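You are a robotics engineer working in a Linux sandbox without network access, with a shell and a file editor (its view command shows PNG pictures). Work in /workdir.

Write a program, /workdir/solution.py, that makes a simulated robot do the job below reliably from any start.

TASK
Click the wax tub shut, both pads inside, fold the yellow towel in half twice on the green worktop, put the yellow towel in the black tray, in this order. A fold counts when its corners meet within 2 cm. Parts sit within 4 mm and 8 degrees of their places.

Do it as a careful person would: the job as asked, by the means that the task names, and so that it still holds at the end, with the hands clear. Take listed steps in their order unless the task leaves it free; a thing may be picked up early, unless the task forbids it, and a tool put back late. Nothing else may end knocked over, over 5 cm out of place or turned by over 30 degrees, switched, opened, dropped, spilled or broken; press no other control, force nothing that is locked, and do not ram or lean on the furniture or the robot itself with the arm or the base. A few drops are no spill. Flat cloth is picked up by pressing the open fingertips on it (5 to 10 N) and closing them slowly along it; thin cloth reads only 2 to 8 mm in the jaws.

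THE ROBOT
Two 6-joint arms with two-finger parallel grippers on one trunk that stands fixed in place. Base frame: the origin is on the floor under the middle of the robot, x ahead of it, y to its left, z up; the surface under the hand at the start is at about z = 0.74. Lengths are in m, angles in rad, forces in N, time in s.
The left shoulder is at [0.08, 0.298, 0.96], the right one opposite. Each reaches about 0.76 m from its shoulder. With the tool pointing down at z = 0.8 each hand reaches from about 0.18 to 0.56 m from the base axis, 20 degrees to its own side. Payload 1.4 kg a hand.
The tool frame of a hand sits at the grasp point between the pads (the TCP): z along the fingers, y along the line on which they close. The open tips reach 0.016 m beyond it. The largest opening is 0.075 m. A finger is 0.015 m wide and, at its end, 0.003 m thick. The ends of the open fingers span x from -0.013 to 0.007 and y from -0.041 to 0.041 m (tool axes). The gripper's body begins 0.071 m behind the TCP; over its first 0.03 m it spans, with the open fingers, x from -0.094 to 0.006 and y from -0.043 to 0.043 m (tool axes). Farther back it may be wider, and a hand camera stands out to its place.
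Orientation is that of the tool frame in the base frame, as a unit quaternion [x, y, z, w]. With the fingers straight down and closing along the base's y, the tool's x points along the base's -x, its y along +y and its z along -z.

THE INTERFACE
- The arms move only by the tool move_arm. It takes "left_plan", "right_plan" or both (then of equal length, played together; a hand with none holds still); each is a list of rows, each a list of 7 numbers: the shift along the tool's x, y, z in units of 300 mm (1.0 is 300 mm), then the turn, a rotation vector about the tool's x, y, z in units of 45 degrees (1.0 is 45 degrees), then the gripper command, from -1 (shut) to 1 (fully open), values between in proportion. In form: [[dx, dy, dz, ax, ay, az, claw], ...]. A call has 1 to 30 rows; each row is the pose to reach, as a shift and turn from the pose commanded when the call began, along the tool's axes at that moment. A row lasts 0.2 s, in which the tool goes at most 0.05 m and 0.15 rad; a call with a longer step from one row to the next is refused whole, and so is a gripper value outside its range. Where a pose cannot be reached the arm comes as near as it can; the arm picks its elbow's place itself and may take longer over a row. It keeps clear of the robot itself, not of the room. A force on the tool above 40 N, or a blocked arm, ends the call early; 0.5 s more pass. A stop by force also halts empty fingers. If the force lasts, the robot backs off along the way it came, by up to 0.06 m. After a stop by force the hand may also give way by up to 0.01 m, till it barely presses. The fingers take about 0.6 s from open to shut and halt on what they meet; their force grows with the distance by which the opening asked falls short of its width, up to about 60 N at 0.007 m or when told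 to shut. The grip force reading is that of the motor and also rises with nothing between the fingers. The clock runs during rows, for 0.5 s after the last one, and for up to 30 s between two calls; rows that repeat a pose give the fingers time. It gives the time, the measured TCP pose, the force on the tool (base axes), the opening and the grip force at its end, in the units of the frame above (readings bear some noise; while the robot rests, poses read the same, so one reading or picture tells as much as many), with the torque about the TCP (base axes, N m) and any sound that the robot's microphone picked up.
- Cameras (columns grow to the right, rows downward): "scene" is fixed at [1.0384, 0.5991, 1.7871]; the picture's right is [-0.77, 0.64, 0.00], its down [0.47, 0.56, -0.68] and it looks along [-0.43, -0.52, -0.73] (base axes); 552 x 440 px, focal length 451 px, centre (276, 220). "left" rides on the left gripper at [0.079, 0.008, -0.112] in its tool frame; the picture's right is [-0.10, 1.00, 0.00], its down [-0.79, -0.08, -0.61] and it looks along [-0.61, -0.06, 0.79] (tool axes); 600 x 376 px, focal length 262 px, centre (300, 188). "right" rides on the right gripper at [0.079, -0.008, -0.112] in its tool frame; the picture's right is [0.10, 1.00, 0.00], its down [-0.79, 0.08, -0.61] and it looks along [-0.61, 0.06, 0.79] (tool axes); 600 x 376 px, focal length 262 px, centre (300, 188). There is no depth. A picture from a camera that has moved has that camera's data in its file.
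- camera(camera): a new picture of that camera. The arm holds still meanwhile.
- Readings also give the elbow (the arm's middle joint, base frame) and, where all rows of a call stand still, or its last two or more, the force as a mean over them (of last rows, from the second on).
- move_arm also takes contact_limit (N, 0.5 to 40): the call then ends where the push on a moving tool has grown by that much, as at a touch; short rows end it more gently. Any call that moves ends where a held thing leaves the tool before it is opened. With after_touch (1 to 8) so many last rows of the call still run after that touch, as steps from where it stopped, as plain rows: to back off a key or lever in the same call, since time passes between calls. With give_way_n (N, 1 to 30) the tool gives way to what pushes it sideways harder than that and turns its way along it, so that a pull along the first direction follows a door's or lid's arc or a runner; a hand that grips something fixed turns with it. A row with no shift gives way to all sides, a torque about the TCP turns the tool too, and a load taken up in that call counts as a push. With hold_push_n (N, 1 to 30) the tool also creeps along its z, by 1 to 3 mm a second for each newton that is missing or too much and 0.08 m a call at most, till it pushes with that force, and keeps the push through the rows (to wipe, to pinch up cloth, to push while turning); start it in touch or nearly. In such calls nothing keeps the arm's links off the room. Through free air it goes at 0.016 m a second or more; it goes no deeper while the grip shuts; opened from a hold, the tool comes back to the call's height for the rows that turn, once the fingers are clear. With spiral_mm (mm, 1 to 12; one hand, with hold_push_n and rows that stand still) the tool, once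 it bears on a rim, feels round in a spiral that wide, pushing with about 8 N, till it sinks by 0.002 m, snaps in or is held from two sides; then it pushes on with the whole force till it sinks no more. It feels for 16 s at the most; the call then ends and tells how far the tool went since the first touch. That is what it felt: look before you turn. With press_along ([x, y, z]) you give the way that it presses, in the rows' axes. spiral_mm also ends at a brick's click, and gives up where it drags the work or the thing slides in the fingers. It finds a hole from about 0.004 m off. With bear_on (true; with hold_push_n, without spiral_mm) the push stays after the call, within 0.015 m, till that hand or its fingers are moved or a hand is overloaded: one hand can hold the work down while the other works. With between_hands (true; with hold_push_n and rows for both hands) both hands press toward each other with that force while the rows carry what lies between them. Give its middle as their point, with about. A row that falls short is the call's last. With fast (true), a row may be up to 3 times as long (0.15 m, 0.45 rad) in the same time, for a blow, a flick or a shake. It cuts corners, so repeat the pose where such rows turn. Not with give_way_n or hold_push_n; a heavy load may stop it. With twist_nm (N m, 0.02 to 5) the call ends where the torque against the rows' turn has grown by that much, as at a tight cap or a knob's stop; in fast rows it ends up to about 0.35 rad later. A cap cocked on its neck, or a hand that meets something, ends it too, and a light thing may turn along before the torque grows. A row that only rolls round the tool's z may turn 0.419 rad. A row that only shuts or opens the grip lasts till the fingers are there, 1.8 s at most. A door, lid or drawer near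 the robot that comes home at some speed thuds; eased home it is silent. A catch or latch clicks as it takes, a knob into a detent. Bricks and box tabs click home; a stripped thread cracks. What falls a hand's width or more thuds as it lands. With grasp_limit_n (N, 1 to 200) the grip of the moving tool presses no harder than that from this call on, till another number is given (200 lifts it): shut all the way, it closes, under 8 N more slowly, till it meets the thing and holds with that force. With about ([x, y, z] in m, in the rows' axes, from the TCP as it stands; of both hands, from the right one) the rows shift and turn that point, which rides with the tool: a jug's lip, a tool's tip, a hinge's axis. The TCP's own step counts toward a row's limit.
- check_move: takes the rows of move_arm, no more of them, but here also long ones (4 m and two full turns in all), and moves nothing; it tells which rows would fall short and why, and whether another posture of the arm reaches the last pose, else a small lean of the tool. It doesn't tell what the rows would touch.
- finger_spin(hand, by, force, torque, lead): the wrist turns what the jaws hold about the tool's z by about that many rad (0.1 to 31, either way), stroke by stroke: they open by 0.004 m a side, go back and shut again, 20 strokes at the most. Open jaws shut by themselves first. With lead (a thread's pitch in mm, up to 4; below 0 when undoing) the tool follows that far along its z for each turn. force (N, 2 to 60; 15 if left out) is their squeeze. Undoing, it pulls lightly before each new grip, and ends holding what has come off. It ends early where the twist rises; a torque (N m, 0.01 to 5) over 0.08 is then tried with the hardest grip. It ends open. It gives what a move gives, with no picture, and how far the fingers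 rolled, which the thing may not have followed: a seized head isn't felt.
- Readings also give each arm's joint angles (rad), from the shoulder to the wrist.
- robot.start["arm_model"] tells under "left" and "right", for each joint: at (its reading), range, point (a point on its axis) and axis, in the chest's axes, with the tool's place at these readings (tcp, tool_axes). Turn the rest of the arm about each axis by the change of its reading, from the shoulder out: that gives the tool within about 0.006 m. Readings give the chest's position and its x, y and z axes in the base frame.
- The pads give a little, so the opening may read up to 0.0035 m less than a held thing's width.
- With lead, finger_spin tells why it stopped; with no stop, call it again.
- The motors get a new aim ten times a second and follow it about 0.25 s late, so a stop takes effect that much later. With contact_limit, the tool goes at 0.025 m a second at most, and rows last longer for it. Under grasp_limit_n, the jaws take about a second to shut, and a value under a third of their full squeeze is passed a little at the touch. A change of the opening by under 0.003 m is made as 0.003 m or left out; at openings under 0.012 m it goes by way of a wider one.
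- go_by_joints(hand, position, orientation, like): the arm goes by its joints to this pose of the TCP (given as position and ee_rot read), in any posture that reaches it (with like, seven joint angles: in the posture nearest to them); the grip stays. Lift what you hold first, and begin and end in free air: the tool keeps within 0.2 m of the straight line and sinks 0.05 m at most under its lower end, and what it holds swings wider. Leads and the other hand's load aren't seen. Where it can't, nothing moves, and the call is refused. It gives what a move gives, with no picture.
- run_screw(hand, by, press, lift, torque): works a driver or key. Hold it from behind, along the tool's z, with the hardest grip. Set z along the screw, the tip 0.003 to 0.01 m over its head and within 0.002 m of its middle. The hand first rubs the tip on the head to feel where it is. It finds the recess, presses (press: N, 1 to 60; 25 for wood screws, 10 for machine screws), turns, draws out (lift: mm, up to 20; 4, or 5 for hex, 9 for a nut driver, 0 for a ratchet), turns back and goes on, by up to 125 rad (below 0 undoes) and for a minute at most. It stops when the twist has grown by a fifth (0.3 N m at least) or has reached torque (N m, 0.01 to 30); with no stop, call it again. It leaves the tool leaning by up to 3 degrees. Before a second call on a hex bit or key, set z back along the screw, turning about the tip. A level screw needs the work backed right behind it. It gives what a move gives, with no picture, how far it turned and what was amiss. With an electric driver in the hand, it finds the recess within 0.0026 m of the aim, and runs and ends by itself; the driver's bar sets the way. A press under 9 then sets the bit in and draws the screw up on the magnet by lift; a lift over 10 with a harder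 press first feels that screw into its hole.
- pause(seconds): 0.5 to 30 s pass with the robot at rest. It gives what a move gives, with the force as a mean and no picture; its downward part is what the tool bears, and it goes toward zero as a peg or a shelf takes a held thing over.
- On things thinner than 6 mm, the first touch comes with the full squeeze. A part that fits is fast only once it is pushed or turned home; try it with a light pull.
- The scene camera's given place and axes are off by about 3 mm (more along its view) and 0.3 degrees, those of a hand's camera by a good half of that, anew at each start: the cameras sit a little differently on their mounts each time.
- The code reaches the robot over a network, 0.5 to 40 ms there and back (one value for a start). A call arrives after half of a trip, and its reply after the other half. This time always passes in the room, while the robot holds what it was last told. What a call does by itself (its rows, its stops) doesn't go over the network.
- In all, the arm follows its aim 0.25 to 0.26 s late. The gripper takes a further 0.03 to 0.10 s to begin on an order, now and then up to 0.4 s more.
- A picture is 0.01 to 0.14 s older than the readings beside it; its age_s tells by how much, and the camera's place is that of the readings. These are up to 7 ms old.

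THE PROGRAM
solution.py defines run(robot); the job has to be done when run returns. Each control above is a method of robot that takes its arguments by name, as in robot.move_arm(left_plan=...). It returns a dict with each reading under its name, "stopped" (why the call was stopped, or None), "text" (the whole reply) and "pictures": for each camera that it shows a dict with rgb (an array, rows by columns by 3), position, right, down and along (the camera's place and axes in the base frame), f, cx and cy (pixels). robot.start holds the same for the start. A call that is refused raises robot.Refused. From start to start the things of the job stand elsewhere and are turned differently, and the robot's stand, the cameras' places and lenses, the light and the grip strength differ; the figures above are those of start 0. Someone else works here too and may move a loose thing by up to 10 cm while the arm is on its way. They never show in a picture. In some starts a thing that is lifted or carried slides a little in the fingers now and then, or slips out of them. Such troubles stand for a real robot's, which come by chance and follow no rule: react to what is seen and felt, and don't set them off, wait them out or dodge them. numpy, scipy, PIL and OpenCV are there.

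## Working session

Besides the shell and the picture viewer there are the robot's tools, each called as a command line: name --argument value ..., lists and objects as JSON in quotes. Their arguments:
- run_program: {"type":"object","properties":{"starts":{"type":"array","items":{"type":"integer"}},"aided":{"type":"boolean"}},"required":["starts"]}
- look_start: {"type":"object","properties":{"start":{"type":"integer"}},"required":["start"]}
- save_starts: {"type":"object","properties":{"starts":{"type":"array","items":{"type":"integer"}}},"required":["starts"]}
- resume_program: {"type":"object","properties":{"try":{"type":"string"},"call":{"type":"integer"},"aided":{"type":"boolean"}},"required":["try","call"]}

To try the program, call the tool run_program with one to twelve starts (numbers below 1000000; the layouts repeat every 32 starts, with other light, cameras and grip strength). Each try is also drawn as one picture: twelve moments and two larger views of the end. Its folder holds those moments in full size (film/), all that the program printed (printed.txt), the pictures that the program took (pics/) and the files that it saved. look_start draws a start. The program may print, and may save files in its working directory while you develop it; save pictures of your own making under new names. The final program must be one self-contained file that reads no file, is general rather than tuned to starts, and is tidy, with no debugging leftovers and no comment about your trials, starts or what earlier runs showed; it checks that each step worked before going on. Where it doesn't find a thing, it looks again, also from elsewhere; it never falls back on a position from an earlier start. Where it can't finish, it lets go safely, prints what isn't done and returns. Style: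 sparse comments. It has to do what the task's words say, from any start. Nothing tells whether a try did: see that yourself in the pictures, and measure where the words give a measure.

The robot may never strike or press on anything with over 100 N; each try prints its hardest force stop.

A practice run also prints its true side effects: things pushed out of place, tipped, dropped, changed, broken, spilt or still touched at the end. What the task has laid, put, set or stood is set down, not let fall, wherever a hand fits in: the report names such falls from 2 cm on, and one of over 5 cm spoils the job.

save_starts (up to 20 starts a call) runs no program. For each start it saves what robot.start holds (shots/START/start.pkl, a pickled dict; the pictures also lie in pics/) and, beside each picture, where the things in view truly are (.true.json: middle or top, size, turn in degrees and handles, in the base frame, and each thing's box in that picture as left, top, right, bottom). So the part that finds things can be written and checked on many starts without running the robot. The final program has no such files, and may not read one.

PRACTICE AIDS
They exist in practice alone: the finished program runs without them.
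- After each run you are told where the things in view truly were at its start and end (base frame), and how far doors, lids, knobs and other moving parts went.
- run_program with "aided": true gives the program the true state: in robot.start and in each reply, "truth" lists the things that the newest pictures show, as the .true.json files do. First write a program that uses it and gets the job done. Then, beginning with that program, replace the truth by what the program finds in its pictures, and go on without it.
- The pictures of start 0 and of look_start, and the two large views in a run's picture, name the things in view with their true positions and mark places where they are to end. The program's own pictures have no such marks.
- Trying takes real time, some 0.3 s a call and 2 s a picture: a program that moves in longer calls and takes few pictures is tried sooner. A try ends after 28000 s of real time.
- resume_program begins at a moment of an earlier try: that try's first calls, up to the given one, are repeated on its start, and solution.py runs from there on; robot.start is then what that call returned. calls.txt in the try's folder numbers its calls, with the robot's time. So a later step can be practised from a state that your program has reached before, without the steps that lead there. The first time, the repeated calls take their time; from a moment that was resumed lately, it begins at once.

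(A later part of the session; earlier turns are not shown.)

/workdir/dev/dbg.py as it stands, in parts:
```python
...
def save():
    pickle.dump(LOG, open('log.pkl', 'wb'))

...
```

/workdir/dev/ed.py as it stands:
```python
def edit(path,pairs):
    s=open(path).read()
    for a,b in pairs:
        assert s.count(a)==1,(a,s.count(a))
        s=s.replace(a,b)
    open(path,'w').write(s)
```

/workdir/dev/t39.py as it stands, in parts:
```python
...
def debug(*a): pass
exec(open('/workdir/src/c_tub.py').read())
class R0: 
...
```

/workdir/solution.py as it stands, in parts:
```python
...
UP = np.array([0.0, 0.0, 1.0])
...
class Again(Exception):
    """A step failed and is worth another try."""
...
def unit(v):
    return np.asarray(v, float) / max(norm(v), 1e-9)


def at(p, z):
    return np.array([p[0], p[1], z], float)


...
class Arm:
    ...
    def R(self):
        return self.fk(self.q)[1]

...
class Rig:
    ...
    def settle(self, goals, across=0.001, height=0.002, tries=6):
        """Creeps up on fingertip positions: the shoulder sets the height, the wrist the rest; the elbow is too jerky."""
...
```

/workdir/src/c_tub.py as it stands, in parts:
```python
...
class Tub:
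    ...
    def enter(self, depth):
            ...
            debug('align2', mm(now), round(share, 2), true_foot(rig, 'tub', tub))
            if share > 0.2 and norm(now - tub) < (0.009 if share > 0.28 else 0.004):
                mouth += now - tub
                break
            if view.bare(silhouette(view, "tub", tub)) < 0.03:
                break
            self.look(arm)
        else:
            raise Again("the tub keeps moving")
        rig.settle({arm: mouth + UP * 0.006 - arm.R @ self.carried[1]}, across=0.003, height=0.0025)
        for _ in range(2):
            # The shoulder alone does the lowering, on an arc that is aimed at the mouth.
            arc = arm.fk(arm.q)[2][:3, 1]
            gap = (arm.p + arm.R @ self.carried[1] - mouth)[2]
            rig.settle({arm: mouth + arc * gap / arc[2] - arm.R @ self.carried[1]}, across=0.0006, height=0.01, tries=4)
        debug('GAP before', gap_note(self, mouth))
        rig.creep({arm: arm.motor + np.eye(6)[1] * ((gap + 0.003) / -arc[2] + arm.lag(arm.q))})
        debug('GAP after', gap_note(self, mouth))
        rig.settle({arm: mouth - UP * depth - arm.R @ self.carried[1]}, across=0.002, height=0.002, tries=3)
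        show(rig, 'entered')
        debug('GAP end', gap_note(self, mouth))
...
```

run_program --starts '[662,646,647,648,649,650]' --aided true

```text
start 662: the program ran to its end; ended at 180 s after 155 calls; force stops 0; side effects: none; picture: runs/178_start662/film.png
truly, at the start (base frame, m): wax tub middle [0.308, 0.513, 0.772], turned -179.0 degrees; wax pad middle [0.348, 0.246, 0.748], turned 36.0 degrees; wax pad middle [0.491, 0.424, 0.748], turned 131.0 degrees; tub lid middle [0.335, 0.374, 0.747], turned -47.0 degrees; yellow towel middle [0.431, 0.003, 0.744], its own corners [[0.233, 0.148, 0.744], [0.276, -0.192, 0.743], [0.631, -0.151, 0.745], [0.584, 0.202, 0.744]], 98% lying open; green worktop top [0.502, 0.0, 0.74], turned -90.0 degrees; black tray top [0.36, -0.35, 0.744], turned -90.0 degrees
truly, at the end (base frame, m): wax tub middle [0.308, 0.513, 0.772], turned -179.0 degrees; wax pad middle [0.348, 0.246, 0.748], turned 36.0 degrees; wax pad middle [0.491, 0.424, 0.748], turned 131.0 degrees; tub lid middle [0.335, 0.374, 0.747], turned -47.0 degrees; yellow towel middle [0.34, -0.347, 0.757], its own corners [[0.396, -0.244, 0.753], [0.4, -0.242, 0.758], [0.413, -0.25, 0.761], [0.398, -0.239, 0.748]], 26% lying open; green worktop top [0.502, 0.0, 0.74], turned -90.0 degrees; black tray top [0.36, -0.35, 0.744], turned -90.0 degrees; black tray middle [0.36, -0.35, 0.76], turned -90.0 degrees

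start 646: the program ran to its end; ended at 189 s after 152 calls; force stops 0; side effects: none; picture: runs/178_start646/film.png
truly, at the start (base frame, m): wax tub middle [0.393, 0.368, 0.772], turned -162.0 degrees; wax pad middle [0.691, 0.274, 0.748], turned 167.0 degrees; wax pad middle [0.41, 0.271, 0.748], turned 81.0 degrees; tub lid middle [0.443, 0.183, 0.747], turned 58.0 degrees; yellow towel middle [0.58, -0.044, 0.744], its own corners [[0.381, 0.1, 0.744], [0.426, -0.241, 0.743], [0.781, -0.197, 0.745], [0.731, 0.156, 0.744]], 98% lying open; green worktop top [0.652, -0.05, 0.74], turned -90.0 degrees; black tray top [0.51, -0.4, 0.744], turned -90.0 degrees
truly, at the end (base frame, m): wax tub middle [0.393, 0.368, 0.772], turned -162.0 degrees; wax pad middle [0.691, 0.274, 0.748], turned 167.0 degrees; wax pad middle [0.41, 0.271, 0.748], turned 81.0 degrees; tub lid middle [0.443, 0.183, 0.747], turned 58.0 degrees; yellow towel middle [0.541, -0.398, 0.757], its own corners [[0.609, -0.296, 0.753], [0.599, -0.292, 0.757], [0.609, -0.305, 0.765], [0.61, -0.295, 0.747]], 26% lying open; green worktop top [0.652, -0.05, 0.74], turned -90.0 degrees; black tray top [0.51, -0.4, 0.744], turned -90.0 degrees; black tray middle [0.51, -0.4, 0.76], turned -90.0 degrees

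start 647: the program ran to its end; ended at 162 s after 137 calls; force stops 0; side effects: none; picture: runs/178_start647/film.png
truly, at the start (base frame, m): wax tub middle [0.348, 0.074, 0.772], turned -9.0 degrees; wax pad middle [0.602, 0.16, 0.748], turned -11.0 degrees; wax pad middle [0.492, 0.323, 0.748], turned -154.0 degrees; tub lid middle [0.326, 0.177, 0.747], turned -41.0 degrees; yellow towel middle [0.472, -0.128, 0.744], its own corners [[0.272, 0.014, 0.744], [0.32, -0.326, 0.743], [0.674, -0.278, 0.745], [0.621, 0.073, 0.744]], 98% lying open; green worktop top [0.602, -0.15, 0.74], turned -90.0 degrees; black tray top [0.46, -0.5, 0.744], turned -90.0 degrees
truly, at the end (base frame, m): wax tub middle [0.348, 0.074, 0.772], turned -9.0 degrees; wax pad middle [0.602, 0.16, 0.748], turned -11.0 degrees; wax pad middle [0.492, 0.323, 0.748], turned -154.0 degrees; tub lid middle [0.326, 0.177, 0.747], turned -41.0 degrees; yellow towel middle [0.454, -0.514, 0.757], its own corners [[0.537, -0.435, 0.752], [0.545, -0.426, 0.752], [0.541, -0.432, 0.764], [0.538, -0.429, 0.747]], 26% lying open; green worktop top [0.602, -0.15, 0.74], turned -90.0 degrees; black tray top [0.46, -0.5, 0.744], turned -90.0 degrees; black tray middle [0.46, -0.5, 0.76], turned -90.0 degrees

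start 648: the program ran to its end; ended at 154 s after 139 calls; force stops 0; side effects: none; picture: runs/178_start648/film.png
truly, at the start (base frame, m): wax tub middle [0.557, 0.339, 0.772], turned 72.0 degrees; wax pad middle [0.404, 0.113, 0.748], turned 67.0 degrees; wax pad middle [0.491, 0.164, 0.748], turned -9.0 degrees; tub lid middle [0.35, 0.249, 0.747], turned 66.0 degrees; yellow towel middle [0.513, -0.146, 0.744], its own corners [[0.32, 0.005, 0.744], [0.352, -0.336, 0.743], [0.708, -0.306, 0.745], [0.672, 0.048, 0.744]], 97% lying open; green worktop top [0.602, -0.15, 0.74], turned -90.0 degrees; black tray top [0.46, -0.5, 0.744], turned -90.0 degrees
truly, at the end (base frame, m): wax tub middle [0.557, 0.339, 0.772], turned 72.0 degrees; wax pad middle [0.404, 0.113, 0.748], turned 67.0 degrees; wax pad middle [0.491, 0.164, 0.748], turned -9.0 degrees; tub lid middle [0.35, 0.249, 0.747], turned 66.0 degrees; yellow towel middle [0.464, -0.487, 0.756], its own corners [[0.544, -0.405, 0.752], [0.547, -0.39, 0.75], [0.551, -0.403, 0.763], [0.546, -0.403, 0.747]], 27% lying open; green worktop top [0.602, -0.15, 0.74], turned -90.0 degrees; black tray top [0.46, -0.5, 0.744], turned -90.0 degrees; black tray middle [0.46, -0.5, 0.76], turned -90.0 degrees

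start 649: the program ran to its end; ended at 162 s after 143 calls; force stops 0; side effects: none; picture: runs/178_start649/film.png
truly, at the start (base frame, m): wax tub middle [0.337, 0.311, 0.772], turned 58.0 degrees; wax pad middle [0.194, 0.422, 0.748], turned -1.0 degrees; wax pad middle [0.479, 0.297, 0.748], turned -117.0 degrees; tub lid middle [0.306, 0.437, 0.747], turned -92.0 degrees; yellow towel middle [0.501, 0.014, 0.744], its own corners [[0.3, 0.155, 0.744], [0.351, -0.185, 0.743], [0.704, -0.135, 0.745], [0.649, 0.216, 0.744]], 97% lying open; green worktop top [0.502, 0.0, 0.74], turned -90.0 degrees; black tray top [0.36, -0.35, 0.744], turned -90.0 degrees; black tray middle [0.36, -0.35, 0.76], turned -90.0 degrees
truly, at the end (base frame, m): wax tub middle [0.337, 0.311, 0.772], turned 58.0 degrees; wax pad middle [0.194, 0.422, 0.748], turned -1.0 degrees; wax pad middle [0.479, 0.297, 0.748], turned -117.0 degrees; tub lid middle [0.306, 0.437, 0.747], turned -92.0 degrees; yellow towel middle [0.364, -0.339, 0.756], its own corners [[0.431, -0.239, 0.753], [0.433, -0.236, 0.758], [0.438, -0.252, 0.764], [0.434, -0.236, 0.747]], 26% lying open; green worktop top [0.502, 0.0, 0.74], turned -90.0 degrees; black tray top [0.36, -0.35, 0.744], turned -90.0 degrees; black tray middle [0.36, -0.35, 0.76], turned -90.0 degrees

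start 650: the program ran to its end; ended at 153 s after 140 calls; force stops 0; side effects: none; picture: runs/178_start650/film.png
truly, at the start (base frame, m): wax tub middle [0.26, 0.135, 0.772], turned 89.0 degrees; wax pad middle [0.366, 0.168, 0.748], turned 50.0 degrees; wax pad middle [0.507, 0.201, 0.748], turned -69.0 degrees; tub lid middle [0.209, 0.361, 0.747], turned -91.0 degrees; yellow towel middle [0.499, -0.065, 0.744], its own corners [[0.315, 0.097, 0.744], [0.327, -0.246, 0.743], [0.684, -0.236, 0.745], [0.669, 0.119, 0.744]], 98% lying open; green worktop top [0.502, -0.1, 0.74], turned -90.0 degrees; black tray top [0.36, -0.45, 0.744], turned -90.0 degrees; black tray middle [0.36, -0.45, 0.76], turned -90.0 degrees
truly, at the end (base frame, m): wax tub middle [0.26, 0.135, 0.772], turned 89.0 degrees; wax pad middle [0.366, 0.168, 0.748], turned 50.0 degrees; wax pad middle [0.507, 0.201, 0.748], turned -69.0 degrees; tub lid middle [0.209, 0.361, 0.747], turned -91.0 degrees; yellow towel middle [0.378, -0.45, 0.756], its own corners [[0.428, -0.341, 0.752], [0.429, -0.336, 0.757], [0.432, -0.349, 0.767], [0.431, -0.341, 0.747]], 26% lying open; green worktop top [0.502, -0.1, 0.74], turned -90.0 degrees; black tray top [0.36, -0.45, 0.744], turned -90.0 degrees; black tray middle [0.36, -0.45, 0.76], turned -90.0 degrees
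```

```bash
cd /workdir && for d in runs/178_*; do echo $d; grep -E "TOWEL (FOLD2|TUCK)|stowed|slid|trailing|AGAIN|STOP" $d/debug.txt; done; python3 - <<'E'
from PIL import Image
import glob
D=sorted(glob.glob('/workdir/runs/178_*'))
W=Image.new('RGB',(1620,800))
for i,d in enumerate(D):
    im=Image.open(d+'/film.png').crop((640,600,1280,1000)).resize((540,400)); W.paste(im,(i%3*540,i//3*400))
W.save('/tmp/a.png')
E
```

```text
runs/178_start646
  77.8 slid | r tip [472.3  -9.5 748.7] F [-5.2 -6.7  7.5] w 49.7 g 1
  79.3 AGAIN the towel lies too close to the tray
 117.3    TOWEL FOLD2 [[537, 4, 748], [531, 8, 755], [541, -2, 762], [545, 2, 744]] 0.771 0.26
 156.5 trailing 98.8
 169.0 stowed [[-47.3, -94.8], [115.8, 97.1]]
 169.0    TOWEL TUCK [[629, -296, 757], [622, -293, 760], [631, -306, 777], [631, -295, 751]] 0.806 0.24
 175.2 slid | r tip [ 486.9 -401.   756.8] F [5.8 0.  3.1] w 50.4 g 0
 179.0 stowed [[-60.1, -94.0], [115.0, 98.5]]
 179.0    TOWEL TUCK [[618, -296, 753], [608, -291, 757], [618, -304, 765], [619, -294, 748]] 0.798 0.25
 185.0 slid | r tip [ 493.3 -402.4  756.7] F [4.7 0.1 4.1] w 50.4 g 0
 188.6 stowed [[-67.7, -95.2], [115.1, 97.2]]
 188.6    TOWEL TUCK [[609, -296, 753], [599, -292, 757], [609, -305, 765], [610, -295, 747]] 0.792 0.26
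runs/178_start647
 108.5    TOWEL FOLD2 [[484, -47, 748], [492, -38, 748], [484, -47, 760], [491, -52, 744]] 0.775 0.26
 142.8 trailing 84.3
 150.6 stowed [[-139.9, -131.5], [56.0, 46.4]]
 150.6    TOWEL TUCK [[497, -470, 752], [505, -460, 752], [502, -467, 765], [498, -464, 747]] 0.802 0.23
 158.0 slid | r tip [ 496.2 -466.3  756.3] F [-7.3 -0.3  4.1] w 50.0 g 0
 161.7 stowed [[-88.9, -98.4], [93.8, 78.8]]
 161.7    TOWEL TUCK [[537, -435, 752], [545, -426, 752], [541, -432, 764], [538, -429, 747]] 0.781 0.26
runs/178_start648
 105.2    TOWEL FOLD2 [[493, -56, 748], [493, -44, 748], [495, -55, 761], [495, -53, 743]] 0.774 0.26
 136.2 trailing 57.9
 143.8 stowed [[-81.2, -46.4], [98.0, 117.8]]
 143.8    TOWEL TUCK [[544, -377, 764], [546, -367, 787], [550, -379, 787], [546, -376, 758]] 0.789 0.25
 150.4 slid | r tip [ 454.5 -533.6  760.1] F [-4.   4.7  6.1] w 49.8 g 0
 154.2 stowed [[-84.0, -76.0], [95.0, 116.7]]
 154.2    TOWEL TUCK [[544, -405, 752], [547, -390, 750], [551, -403, 763], [546, -403, 747]] 0.776 0.27
runs/178_start649
  98.9    TOWEL FOLD2 [[498, 50, 749], [500, 54, 754], [501, 43, 761], [499, 53, 743]] 0.77 0.26
 132.8 trailing 42.1
 144.4 stowed [[-109.0, -17.8], [96.7, 124.9]]
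 144.4    TOWEL TUCK [[432, -233, 808], [430, -286, 785], [436, -291, 771], [435, -223, 807]] 0.808 0.21
 150.4 slid | r tip [ 357.2 -385.8  751.9] F [-3.4  2.9  5.3] w 50.4 g 1
 153.2 stowed [[-84.2, -53.6], [100.3, 120.8]]
 153.2    TOWEL TUCK [[434, -230, 780], [434, -224, 794], [440, -234, 791], [435, -226, 776]] 0.794 0.25
 158.8 slid | r tip [ 350.3 -376.8  754.3] F [3.6 2.  4.5] w 50.2 g 0
 161.7 stowed [[-89.2, -80.4], [97.7, 108.4]]
 161.7    TOWEL TUCK [[431, -239, 753], [433, -236, 758], [438, -252, 764], [434, -236, 747]] 0.773 0.26
runs/178_start650
  99.1    TOWEL FOLD2 [[494, -65, 748], [500, -63, 752], [492, -72, 765], [496, -64, 743]] 0.772 0.26
 128.4 trailing 77.6
 135.4 stowed [[-50.0, -61.6], [115.2, 120.8]]
 135.4    TOWEL TUCK [[454, -326, 783], [453, -315, 793], [456, -327, 797], [458, -326, 774]] 0.798 0.24
 141.3 slid | r tip [ 329.8 -478.5  757. ] F [3.6 1.1 6.4] w 49.8 g 0
 144.3 stowed [[-64.7, -87.2], [113.8, 117.1]]
 144.3    TOWEL TUCK [[438, -331, 753], [439, -326, 768], [442, -339, 772], [441, -331, 747]] 0.786 0.26
 149.7 slid | r tip [ 339.6 -464.8  756.6] F [4.  1.7 6.1] w 49.8 g 0
 153.0 stowed [[-72.5, -97.7], [114.3, 110.4]]
 153.0    TOWEL TUCK [[428, -341, 752], [429, -336, 757], [432, -349, 767], [431, -341, 747]] 0.773 0.26
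runs/178_start662
 121.5    TOWEL FOLD2 [[513, 49, 749], [515, 53, 754], [520, 49, 758], [516, 53, 743]] 0.776 0.26
 155.3 trailing 82.6
 162.2 stowed [[-135.9, -78.1], [58.3, 114.5]]
 162.2    TOWEL TUCK [[363, -228, 758], [368, -226, 765], [381, -232, 764], [366, -226, 754]] 0.809 0.24
 168.2 slid | r tip [ 372.4 -367.9  756.5] F [-4.7  2.8  8.4] w 49.8 g 0
 171.3 stowed [[-129.4, -89.8], [77.9, 111.8]]
 171.3    TOWEL TUCK [[384, -239, 753], [389, -236, 758], [402, -244, 761], [386, -233, 748]] 0.798 0.26
 176.7 slid | r tip [ 361.3 -360.1  756.5] F [-5.5  2.4  7.4] w 49.8 g 0
 179.8 stowed [[-116.9, -95.7], [89.5, 108.6]]
 179.8    TOWEL TUCK [[396, -244, 753], [400, -242, 758], [413, -250, 761], [398, -239, 748]] 0.786 0.26
```

View /tmp/a.png

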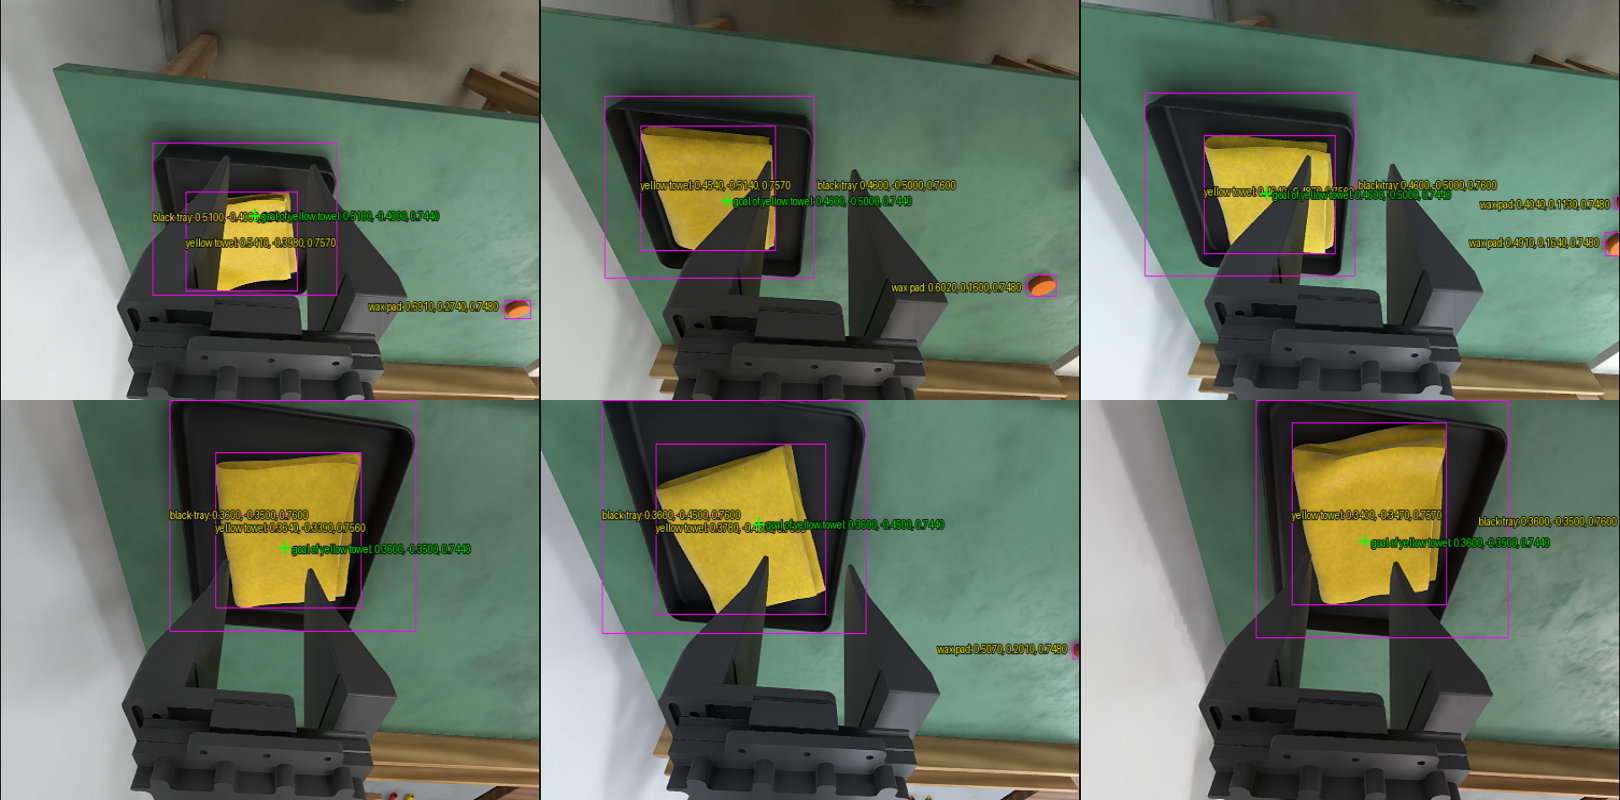

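```bash
cd /workdir && echo "{'all': dict()}" > dev/variants.txt && python3 - <<'E'
exec(open('dev/ed.py').read())
edit('src/c_tub.py',[('''            raise Again("the tub keeps moving")
        rig.settle({arm: mouth + UP * 0.006''','''            raise Again("the tub keeps moving")
        if self.carried[0] == "lid":
            # Its skirt meets the rim before the arc below has ended, so it is aimed a little ahead.
            mouth = mouth + unit(at(-arm.R[:, 0], 0)) * 0.0008
        rig.settle({arm: mouth + UP * 0.006''')])
E
python3 dev/final.py; grep -nE "debug|P\.get|truth|show\(|shots\(|open\(|tw\(" solution.py; python3 -m py_compile solution.py; awk 'length>140' solution.py; cp solution.py dev/final_v15.py; rm -rf dev/src_v15; cp -r src dev/src_v15; diff dev/final_v14.py solution.py
```

```text
736a737,743
> def follow_tray(view, tray):
>     """Where the tray lies now. The arms are as dark as it is, so a big change counts only if its old place is bare."""
>     now = find_tray(view) or tray
>     near = norm(now[0] - tray[0]) < 0.025 and abs(now[1] - tray[1]) < 0.08
>     return now if near or not shows_tray(view, tray) else tray
> 
> 
1028a1036,1038
>         if self.carried[0] == "lid":
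>             # Its skirt meets the rim before the arc below has ended, so it is aimed a little ahead.
>             mouth = mouth + unit(at(-arm.R[:, 0], 0)) * 0.0008
1391c1401
<             tray = find_tray(rig.look()) or tray
---
>             tray = follow_tray(rig.look(), tray)
1396c1406
<             tray = find_tray(view) or tray
---
>             tray = follow_tray(view, tray)
1404,1406c1414,1428
<         tray = rig.seek(find_tray, "tray")
<         if np.abs(towel_extent(rig.look(), tray)).max() > TRAY / 2 - 0.007:
<             raise Trouble("the towel doesn't lie inside the tray")
---
> 
>     def tuck_in(self):
>         """Checks that the towel lies inside the tray; if it lies against a wall, it is slid toward the middle."""
>         rig, arm = self.rig, self.rig.right
>         for tries_left in range(2, -1, -1):
>             middle, turn = tray = rig.seek(find_tray, "tray")
>             extent = towel_extent(rig.look(), tray)
>             off = extent.mean(0)
>             if np.abs(extent).max() < TRAY / 2 - 0.007 and (norm(off) < 0.025 or not tries_left):
>                 return
>             if not tries_left or not 0.005 < np.abs(off).max() < 0.075:
>                 raise Trouble("the towel doesn't lie inside the tray")
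>             shift = np.clip(-off, -0.045, 0.045) @ [way(turn), way(turn + np.pi / 2)]
>             p = at(middle, TABLE + 0.018)
>             rig.slide(arm, p, arm.leaning(p + shift, facing(turn), arm.bearing(p)), shift, 0.05)
1452c1474,1475
<              ("laying the towel in the tray", lambda: towel.do(towel.stow))]
---
>              ("laying the towel in the tray", lambda: towel.do(towel.stow)),
>              ("getting it wholly inside", lambda: towel.do(towel.tuck_in))]
```

run_program --starts '[1180,1181,1182,1183,1184,1185,1186,1187,1188,1189,1190,1206]'

```text
start 1180: the program ran to its end; ended at 261 s after 233 calls; force stops 0; side effects: none; picture: runs/179_start1180/film.png
truly, at the start (base frame, m): wax tub middle [0.417, 0.42, 0.772], turned 35.0 degrees; wax pad middle [0.484, 0.191, 0.748], turned 110.0 degrees; wax pad middle [0.418, 0.279, 0.748], turned -163.0 degrees; tub lid middle [0.345, 0.186, 0.747], turned -46.0 degrees; yellow towel middle [0.435, -0.071, 0.744], its own corners [[0.223, 0.053, 0.744], [0.301, -0.281, 0.743], [0.649, -0.204, 0.745], [0.566, 0.142, 0.744]], 98% lying open; green worktop top [0.552, -0.1, 0.74], turned -90.0 degrees; black tray top [0.41, -0.45, 0.744], turned -90.0 degrees
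truly, at the end (base frame, m): wax tub middle [0.416, 0.42, 0.772], turned 35.0 degrees; tub lid middle [0.416, 0.42, 0.799], turned -5.0 degrees; yellow towel middle [0.415, -0.459, 0.756], its own corners [[0.494, -0.368, 0.752], [0.49, -0.358, 0.755], [0.494, -0.374, 0.765], [0.493, -0.369, 0.747]], 26% lying open; green worktop top [0.552, -0.1, 0.74], turned -90.0 degrees; black tray top [0.41, -0.45, 0.744], turned -90.0 degrees; black tray middle [0.41, -0.45, 0.76], turned -90.0 degrees

start 1181: the program ran to its end; ended at 276 s after 278 calls; force stops 0; side effects: none; picture: runs/179_start1181/film.png
truly, at the start (base frame, m): wax tub middle [0.272, 0.275, 0.772], turned 92.0 degrees; wax pad middle [0.361, 0.343, 0.748], turned -69.0 degrees; wax pad middle [0.405, 0.44, 0.748], turned 161.0 degrees; tub lid middle [0.303, 0.457, 0.747], turned -2.0 degrees; yellow towel middle [0.467, 0.083, 0.744], its own corners [[0.27, 0.229, 0.744], [0.311, -0.111, 0.743], [0.666, -0.072, 0.745], [0.621, 0.281, 0.744]], 98% lying open; green worktop top [0.502, 0.05, 0.74], turned -90.0 degrees; black tray top [0.36, -0.3, 0.744], turned -90.0 degrees; black tray middle [0.36, -0.3, 0.76], turned -90.0 degrees
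truly, at the end (base frame, m): wax tub middle [0.27, 0.275, 0.772], turned 91.0 degrees; tub lid middle [0.27, 0.275, 0.799], turned -41.0 degrees; yellow towel middle [0.361, -0.312, 0.756], its own corners [[0.441, -0.228, 0.752], [0.449, -0.219, 0.756], [0.451, -0.231, 0.762], [0.44, -0.228, 0.747]], 26% lying open; green worktop top [0.502, 0.05, 0.74], turned -90.0 degrees; black tray top [0.36, -0.3, 0.744], turned -90.0 degrees; black tray middle [0.36, -0.3, 0.76], turned -90.0 degrees

start 1182: the program ran to its end; ended at 316 s after 268 calls; force stops 0; side effects: none; picture: runs/179_start1182/film.png
truly, at the start (base frame, m): wax tub middle [0.39, 0.443, 0.772], turned 144.0 degrees; wax pad middle [0.443, 0.243, 0.748], turned -154.0 degrees; wax pad middle [0.509, 0.465, 0.748], turned -168.0 degrees; tub lid middle [0.354, 0.268, 0.747], turned 89.0 degrees; yellow towel middle [0.463, 0.004, 0.744], its own corners [[0.264, 0.147, 0.744], [0.31, -0.193, 0.743], [0.664, -0.148, 0.745], [0.614, 0.204, 0.744]], 98% lying open; green worktop top [0.552, 0.0, 0.74], turned -90.0 degrees; black tray top [0.41, -0.35, 0.744], turned -90.0 degrees; black tray middle [0.41, -0.35, 0.76], turned -90.0 degrees
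truly, at the end (base frame, m): wax tub middle [0.344, 0.411, 0.772], turned 155.0 degrees; tub lid middle [0.344, 0.411, 0.799], turned 122.0 degrees; yellow towel middle [0.419, -0.366, 0.756], its own corners [[0.498, -0.272, 0.752], [0.493, -0.267, 0.756], [0.502, -0.286, 0.765], [0.496, -0.271, 0.747]], 26% lying open; green worktop top [0.552, 0.0, 0.74], turned -90.0 degrees; black tray top [0.41, -0.35, 0.744], turned -90.0 degrees; black tray middle [0.41, -0.35, 0.76], turned -90.0 degrees

start 1183: the program ran to its end; ended at 305 s after 259 calls; force stops 0; side effects: none; picture: runs/179_start1183/film.png
truly, at the start (base frame, m): wax tub middle [0.368, 0.225, 0.772], turned -10.0 degrees; wax pad middle [0.62, 0.329, 0.748], turned -20.0 degrees; wax pad middle [0.517, 0.229, 0.748], turned 91.0 degrees; tub lid middle [0.566, 0.424, 0.747], turned 30.0 degrees; yellow towel middle [0.558, -0.002, 0.744], its own corners [[0.361, 0.144, 0.744], [0.402, -0.197, 0.743], [0.757, -0.157, 0.745], [0.711, 0.196, 0.744]], 98% lying open; green worktop top [0.652, -0.05, 0.74], turned -90.0 degrees; black tray top [0.51, -0.4, 0.744], turned -90.0 degrees
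truly, at the end (base frame, m): wax tub middle [0.368, 0.226, 0.772], turned -11.0 degrees; tub lid middle [0.368, 0.226, 0.799], turned 3.0 degrees; yellow towel middle [0.513, -0.405, 0.756], its own corners [[0.593, -0.313, 0.752], [0.593, -0.309, 0.757], [0.6, -0.326, 0.764], [0.593, -0.316, 0.747]], 26% lying open; green worktop top [0.652, -0.05, 0.74], turned -90.0 degrees; black tray top [0.51, -0.4, 0.744], turned -90.0 degrees; black tray middle [0.51, -0.4, 0.76], turned -90.0 degrees

start 1184: the program ran to its end; ended at 280 s after 228 calls; force stops 0; side effects: none; picture: runs/179_start1184/film.png
truly, at the start (base frame, m): wax tub middle [0.521, 0.421, 0.772], turned -122.0 degrees; wax pad middle [0.546, 0.19, 0.748], turned -23.0 degrees; wax pad middle [0.328, 0.356, 0.748], turned 1.0 degrees; tub lid middle [0.442, 0.222, 0.747], turned 128.0 degrees; yellow towel middle [0.498, -0.047, 0.744], its own corners [[0.304, 0.104, 0.744], [0.338, -0.238, 0.743], [0.693, -0.206, 0.745], [0.656, 0.147, 0.744]], 97% lying open; green worktop top [0.602, -0.05, 0.74], turned -90.0 degrees; black tray top [0.46, -0.4, 0.744], turned -90.0 degrees
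truly, at the end (base frame, m): wax tub middle [0.522, 0.413, 0.772], turned -124.0 degrees; tub lid middle [0.522, 0.413, 0.799], turned 54.0 degrees; yellow towel middle [0.46, -0.411, 0.756], its own corners [[0.537, -0.32, 0.752], [0.539, -0.311, 0.755], [0.543, -0.326, 0.764], [0.536, -0.321, 0.747]], 27% lying open; green worktop top [0.602, -0.05, 0.74], turned -90.0 degrees; black tray top [0.46, -0.4, 0.744], turned -90.0 degrees; black tray middle [0.46, -0.4, 0.76], turned -90.0 degrees

start 1185: the program ran to its end; ended at 275 s after 236 calls; force stops 0; side effects: none; picture: runs/179_start1185/film.png
truly, at the start (base frame, m): wax tub middle [0.474, 0.49, 0.772], turned -164.0 degrees; wax pad middle [0.36, 0.364, 0.748], turned -97.0 degrees; wax pad middle [0.516, 0.244, 0.748], turned 112.0 degrees; tub lid middle [0.497, 0.383, 0.747], turned -170.0 degrees; yellow towel middle [0.548, 0.026, 0.744], its own corners [[0.344, 0.162, 0.744], [0.402, -0.176, 0.743], [0.754, -0.119, 0.745], [0.692, 0.231, 0.744]], 98% lying open; green worktop top [0.652, 0.0, 0.74], turned -90.0 degrees; black tray top [0.51, -0.35, 0.744], turned -90.0 degrees
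truly, at the end (base frame, m): wax tub middle [0.472, 0.49, 0.772], turned -164.0 degrees; tub lid middle [0.472, 0.49, 0.799], turned 164.0 degrees; yellow towel middle [0.512, -0.361, 0.756], its own corners [[0.587, -0.272, 0.752], [0.589, -0.26, 0.754], [0.592, -0.271, 0.764], [0.587, -0.269, 0.747]], 26% lying open; green worktop top [0.652, 0.0, 0.74], turned -90.0 degrees; black tray top [0.51, -0.35, 0.744], turned -90.0 degrees; black tray middle [0.51, -0.35, 0.76], turned -90.0 degrees

start 1186: the program ran to its end; ended at 365 s after 326 calls; force stops 0; side effects: none; picture: runs/179_start1186/film.png
truly, at the start (base frame, m): wax tub middle [0.426, 0.425, 0.772], turned 135.0 degrees; wax pad middle [0.539, 0.415, 0.748], turned 43.0 degrees; wax pad middle [0.638, 0.208, 0.748], turned -52.0 degrees; tub lid middle [0.418, 0.275, 0.747], turned 55.0 degrees; yellow towel middle [0.516, -0.048, 0.744], its own corners [[0.322, 0.102, 0.744], [0.357, -0.24, 0.743], [0.712, -0.206, 0.745], [0.673, 0.147, 0.744]], 98% lying open; green worktop top [0.602, -0.05, 0.74], turned -90.0 degrees; black tray top [0.46, -0.4, 0.744], turned -90.0 degrees; red tray middle [0.36, 0.86, 0.753], turned -90.0 degrees
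truly, at the end (base frame, m): wax tub middle [0.428, 0.426, 0.772], turned 133.0 degrees; tub lid middle [0.428, 0.426, 0.799], turned -22.0 degrees; yellow towel middle [0.462, -0.409, 0.756], its own corners [[0.543, -0.322, 0.753], [0.537, -0.311, 0.752], [0.544, -0.324, 0.764], [0.543, -0.32, 0.747]], 26% lying open; green worktop top [0.602, -0.05, 0.74], turned -90.0 degrees; black tray top [0.46, -0.4, 0.744], turned -90.0 degrees; black tray middle [0.46, -0.4, 0.76], turned -90.0 degrees

start 1187: the program ran to its end; ended at 321 s after 273 calls; force stops 0; side effects: none; picture: runs/179_start1187/film.png
truly, at the start (base frame, m): wax tub middle [0.405, 0.176, 0.772], turned 116.0 degrees; wax pad middle [0.29, 0.117, 0.748], turned -167.0 degrees; wax pad middle [0.628, 0.195, 0.748], turned -116.0 degrees; tub lid middle [0.517, 0.326, 0.747], turned -112.0 degrees; yellow towel middle [0.489, -0.134, 0.744], its own corners [[0.281, -0.003, 0.744], [0.348, -0.34, 0.743], [0.699, -0.273, 0.745], [0.627, 0.075, 0.744]], 98% lying open; green worktop top [0.602, -0.15, 0.74], turned -90.0 degrees; black tray top [0.46, -0.5, 0.744], turned -90.0 degrees
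truly, at the end (base frame, m): wax tub middle [0.405, 0.175, 0.772], turned 115.0 degrees; tub lid middle [0.405, 0.175, 0.799], turned -95.0 degrees; yellow towel middle [0.463, -0.508, 0.756], its own corners [[0.547, -0.418, 0.753], [0.542, -0.411, 0.757], [0.547, -0.427, 0.764], [0.547, -0.419, 0.747]], 26% lying open; green worktop top [0.602, -0.15, 0.74], turned -90.0 degrees; black tray top [0.46, -0.5, 0.744], turned -90.0 degrees; black tray middle [0.46, -0.5, 0.76], turned -90.0 degrees

start 1188: the program ran to its end; ended at 277 s after 250 calls; force stops 0; side effects: none; picture: runs/179_start1188/film.png
truly, at the start (base frame, m): wax tub middle [0.419, 0.174, 0.772], turned 169.0 degrees; wax pad middle [0.602, 0.212, 0.748], turned 180.0 degrees; wax pad middle [0.515, 0.113, 0.748], turned 36.0 degrees; tub lid middle [0.298, 0.3, 0.747], turned 16.0 degrees; yellow towel middle [0.476, -0.146, 0.744], its own corners [[0.281, 0.003, 0.744], [0.318, -0.339, 0.743], [0.673, -0.303, 0.745], [0.632, 0.05, 0.744]], 98% lying open; green worktop top [0.602, -0.15, 0.74], turned -90.0 degrees; black tray top [0.46, -0.5, 0.744], turned -90.0 degrees; red tray middle [0.36, 0.76, 0.753], turned -90.0 degrees; black tray middle [0.46, -0.5, 0.76], turned -90.0 degrees
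truly, at the end (base frame, m): wax tub middle [0.419, 0.174, 0.772], turned 169.0 degrees; tub lid middle [0.419, 0.174, 0.799], turned -2.0 degrees; yellow towel middle [0.466, -0.501, 0.756], its own corners [[0.547, -0.408, 0.752], [0.54, -0.402, 0.755], [0.547, -0.417, 0.764], [0.545, -0.409, 0.747]], 26% lying open; green worktop top [0.602, -0.15, 0.74], turned -90.0 degrees; black tray top [0.46, -0.5, 0.744], turned -90.0 degrees; black tray middle [0.46, -0.5, 0.76], turned -90.0 degrees

start 1189: the program ran to its end; ended at 168 s after 257 calls; force stops 0; side effects: none; picture: runs/179_start1189/film.png
truly, at the start (base frame, m): wax tub middle [0.343, 0.304, 0.772], turned -173.0 degrees; wax pad middle [0.528, 0.32, 0.748], turned 60.0 degrees; wax pad middle [0.434, 0.446, 0.748], turned -103.0 degrees; tub lid middle [0.209, 0.316, 0.747], turned -86.0 degrees; yellow towel middle [0.45, 0.013, 0.744], its own corners [[0.25, 0.155, 0.744], [0.299, -0.185, 0.743], [0.652, -0.137, 0.745], [0.599, 0.214, 0.744]], 98% lying open; green worktop top [0.502, 0.0, 0.74], turned -90.0 degrees; black tray top [0.36, -0.35, 0.744], turned -90.0 degrees; black tray middle [0.36, -0.35, 0.76], turned -90.0 degrees
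truly, at the end (base frame, m): wax tub middle [0.294, 0.28, 0.772], turned -174.0 degrees; wax pad middle [0.295, 0.281, 0.793], turned -8.0 degrees; tub lid middle [0.209, 0.316, 0.747], turned -86.0 degrees; yellow towel middle [0.45, 0.013, 0.744], its own corners [[0.25, 0.155, 0.744], [0.299, -0.185, 0.743], [0.652, -0.137, 0.745], [0.599, 0.214, 0.744]], 98% lying open; green worktop top [0.502, 0.0, 0.74], turned -90.0 degrees; black tray top [0.36, -0.35, 0.744], turned -90.0 degrees; black tray middle [0.36, -0.35, 0.76], turned -90.0 degrees
Not done: shutting the tub on both pads, the first fold, the second fold, laying the towel in the tray, getting it wholly inside (the lid is out of reach).

start 1190: the program ran to its end; ended at 302 s after 258 calls; force stops 0; side effects: none; picture: runs/179_start1190/film.png
truly, at the start (base frame, m): wax tub middle [0.393, 0.368, 0.772], turned -162.0 degrees; wax pad middle [0.691, 0.274, 0.748], turned 167.0 degrees; wax pad middle [0.41, 0.271, 0.748], turned 81.0 degrees; tub lid middle [0.443, 0.183, 0.747], turned 58.0 degrees; yellow towel middle [0.58, -0.044, 0.744], its own corners [[0.381, 0.1, 0.744], [0.426, -0.24, 0.743], [0.781, -0.196, 0.745], [0.731, 0.156, 0.744]], 98% lying open; green worktop top [0.652, -0.05, 0.74], turned -90.0 degrees; black tray top [0.51, -0.4, 0.744], turned -90.0 degrees
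truly, at the end (base frame, m): wax tub middle [0.452, 0.344, 0.772], turned -159.0 degrees; tub lid middle [0.452, 0.344, 0.799], turned 82.0 degrees; yellow towel middle [0.515, -0.407, 0.756], its own corners [[0.596, -0.329, 0.752], [0.599, -0.31, 0.753], [0.608, -0.324, 0.761], [0.593, -0.322, 0.747]], 27% lying open; green worktop top [0.652, -0.05, 0.74], turned -90.0 degrees; black tray top [0.51, -0.4, 0.744], turned -90.0 degrees; black tray middle [0.51, -0.4, 0.76], turned -90.0 degrees

start 1206: the program ran to its end; ended at 264 s after 254 calls; force stops 0; side effects: none; picture: runs/179_start1206/film.png
truly, at the start (base frame, m): wax tub middle [0.308, 0.513, 0.772], turned -179.0 degrees; wax pad middle [0.348, 0.246, 0.748], turned 36.0 degrees; wax pad middle [0.491, 0.424, 0.748], turned 131.0 degrees; tub lid middle [0.335, 0.374, 0.747], turned -47.0 degrees; yellow towel middle [0.431, 0.003, 0.744], its own corners [[0.233, 0.148, 0.744], [0.276, -0.192, 0.743], [0.631, -0.151, 0.745], [0.584, 0.202, 0.744]], 98% lying open; green worktop top [0.502, 0.0, 0.74], turned -90.0 degrees; black tray top [0.36, -0.35, 0.744], turned -90.0 degrees
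truly, at the end (base frame, m): wax tub middle [0.308, 0.513, 0.772], turned -179.0 degrees; tub lid middle [0.308, 0.513, 0.799], turned -21.0 degrees; yellow towel middle [0.362, -0.36, 0.756], its own corners [[0.438, -0.267, 0.752], [0.428, -0.253, 0.753], [0.436, -0.265, 0.764], [0.435, -0.269, 0.747]], 26% lying open; green worktop top [0.502, 0.0, 0.74], turned -90.0 degrees; black tray top [0.36, -0.35, 0.744], turned -90.0 degrees; black tray middle [0.36, -0.35, 0.76], turned -90.0 degrees
```

View /workdir/runs/179_start1189/film.png

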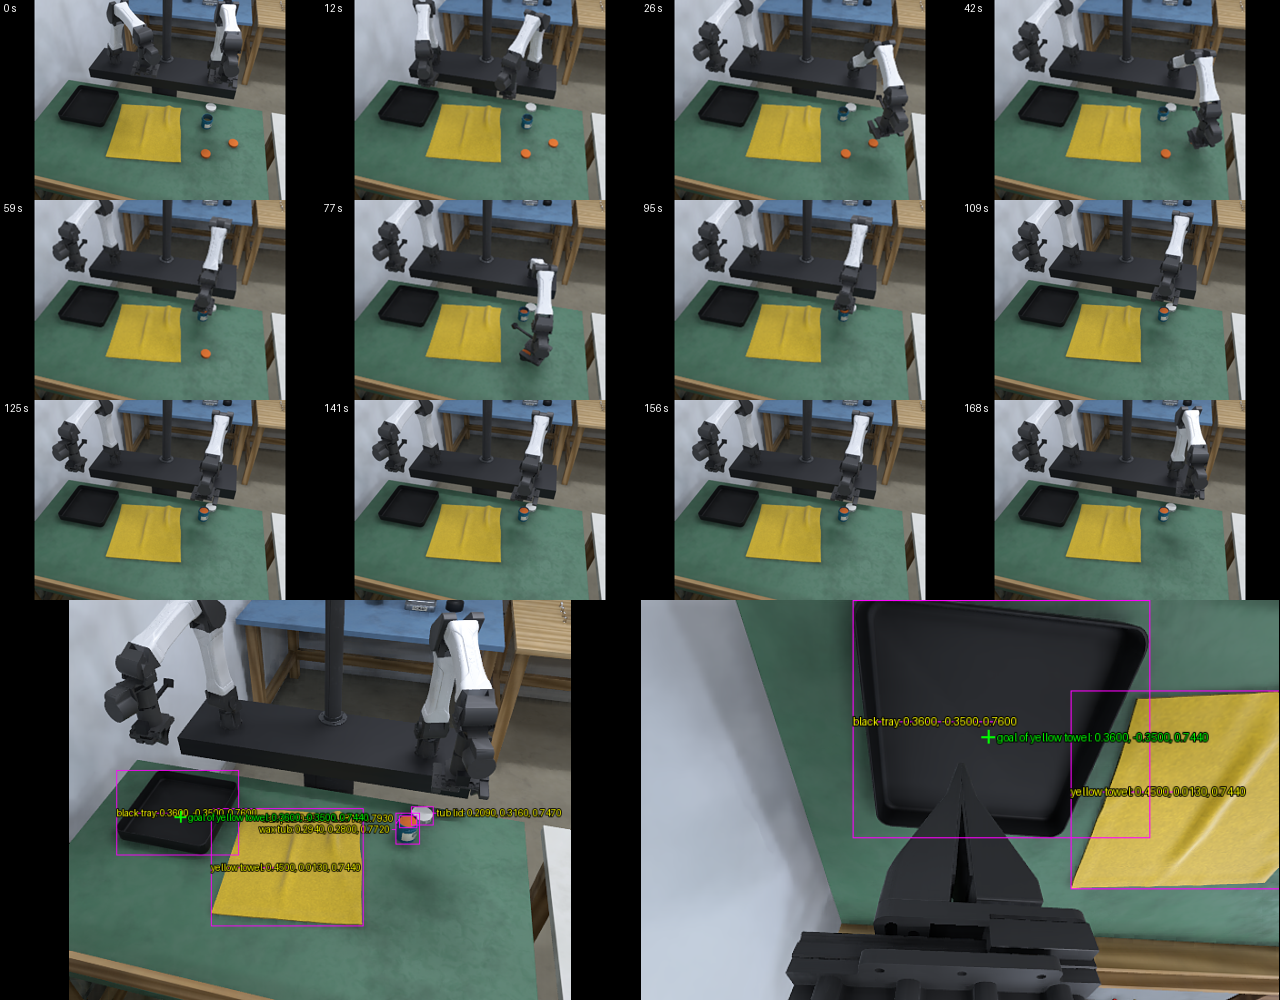

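```bash
cd /workdir && cat dev/moved.py; tail -60 runs/179_start1189/calls.txt | tr '\n' ';'; ls shots | head -50 | tr '\n' ' '
```

```text
import sys, glob, json, re
import numpy as np
from PIL import Image, ImageDraw
sys.path.insert(0, '/workdir/dev')
import importlib.util
spec = importlib.util.spec_from_file_location('S', '/workdir/dev/final_v14.py'); S = importlib.util.module_from_spec(spec); spec.loader.exec_module(S)
for d in sys.argv[1:]:
    print(d)
    for f in sorted(glob.glob('/workdir/runs/%s/pics/*_scene.png' % d))[:int(__import__("os").environ.get("N",14))]:
        j = json.load(open(f[:-4] + '.json')) if glob.glob(f[:-4] + '.json') else j
        pic = {k: (np.array(v) if isinstance(v, list) else v) for k, v in j.items()}
        pic['rgb'] = np.array(Image.open(f).convert('RGB'))
        try:
            v = S.View(pic)
            print('  ', f.split('/')[-1], [(k, [np.round(x[:2], 3).tolist() for x in S.find_round(v, k, S.TABLE)]) for k in S.KINDS])
        except Exception as e: print(f, e, j.keys()); break
198 141.6 s move_arm;199 142.9 s pause;200 142.9 s camera;201 143.1 s check_move;202 143.1 s check_move;203 143.2 s check_move;204 143.2 s check_move;205 143.3 s check_move;206 144.3 s move_arm;207 145.6 s move_arm;208 145.7 s camera;209 145.8 s check_move;210 146.8 s move_arm;211 148.0 s pause;212 148.0 s camera;213 148.2 s check_move;214 148.2 s check_move;215 148.3 s check_move;216 148.3 s check_move;217 148.4 s check_move;218 149.4 s move_arm;219 150.8 s move_arm;220 150.8 s camera;221 150.9 s check_move;222 151.9 s move_arm;223 153.1 s pause;224 153.1 s camera;225 153.3 s check_move;226 153.4 s check_move;227 153.4 s check_move;228 153.5 s check_move;229 153.5 s check_move;230 154.6 s move_arm;231 155.9 s move_arm;232 155.9 s camera;233 156.1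 s check_move;234 157.2 s move_arm;235 158.5 s pause;236 158.5 s camera;237 158.7 s check_move;238 158.7 s check_move;239 158.8 s check_move;240 158.8 s check_move;241 158.9 s check_move;242 159.9 s move_arm;243 161.2 s move_arm;244 161.3 s camera;245 161.4 s check_move;246 162.4 s move_arm;247 163.6 s pause;248 163.6 s camera;249 163.8 s check_move;250 163.9 s check_move;251 163.9 s check_move;252 164.0 s check_move;253 164.0 s check_move;254 165.0 s move_arm;255 166.4 s move_arm;256 166.4 s camera;257 168.2 s move_arm;0 1 10 11 1115 12 13 14 15 16 17 18 19 2 20 21 22 23 24 25 26 27 28 29 3 30 31 4 5 6 7 8 9 
```

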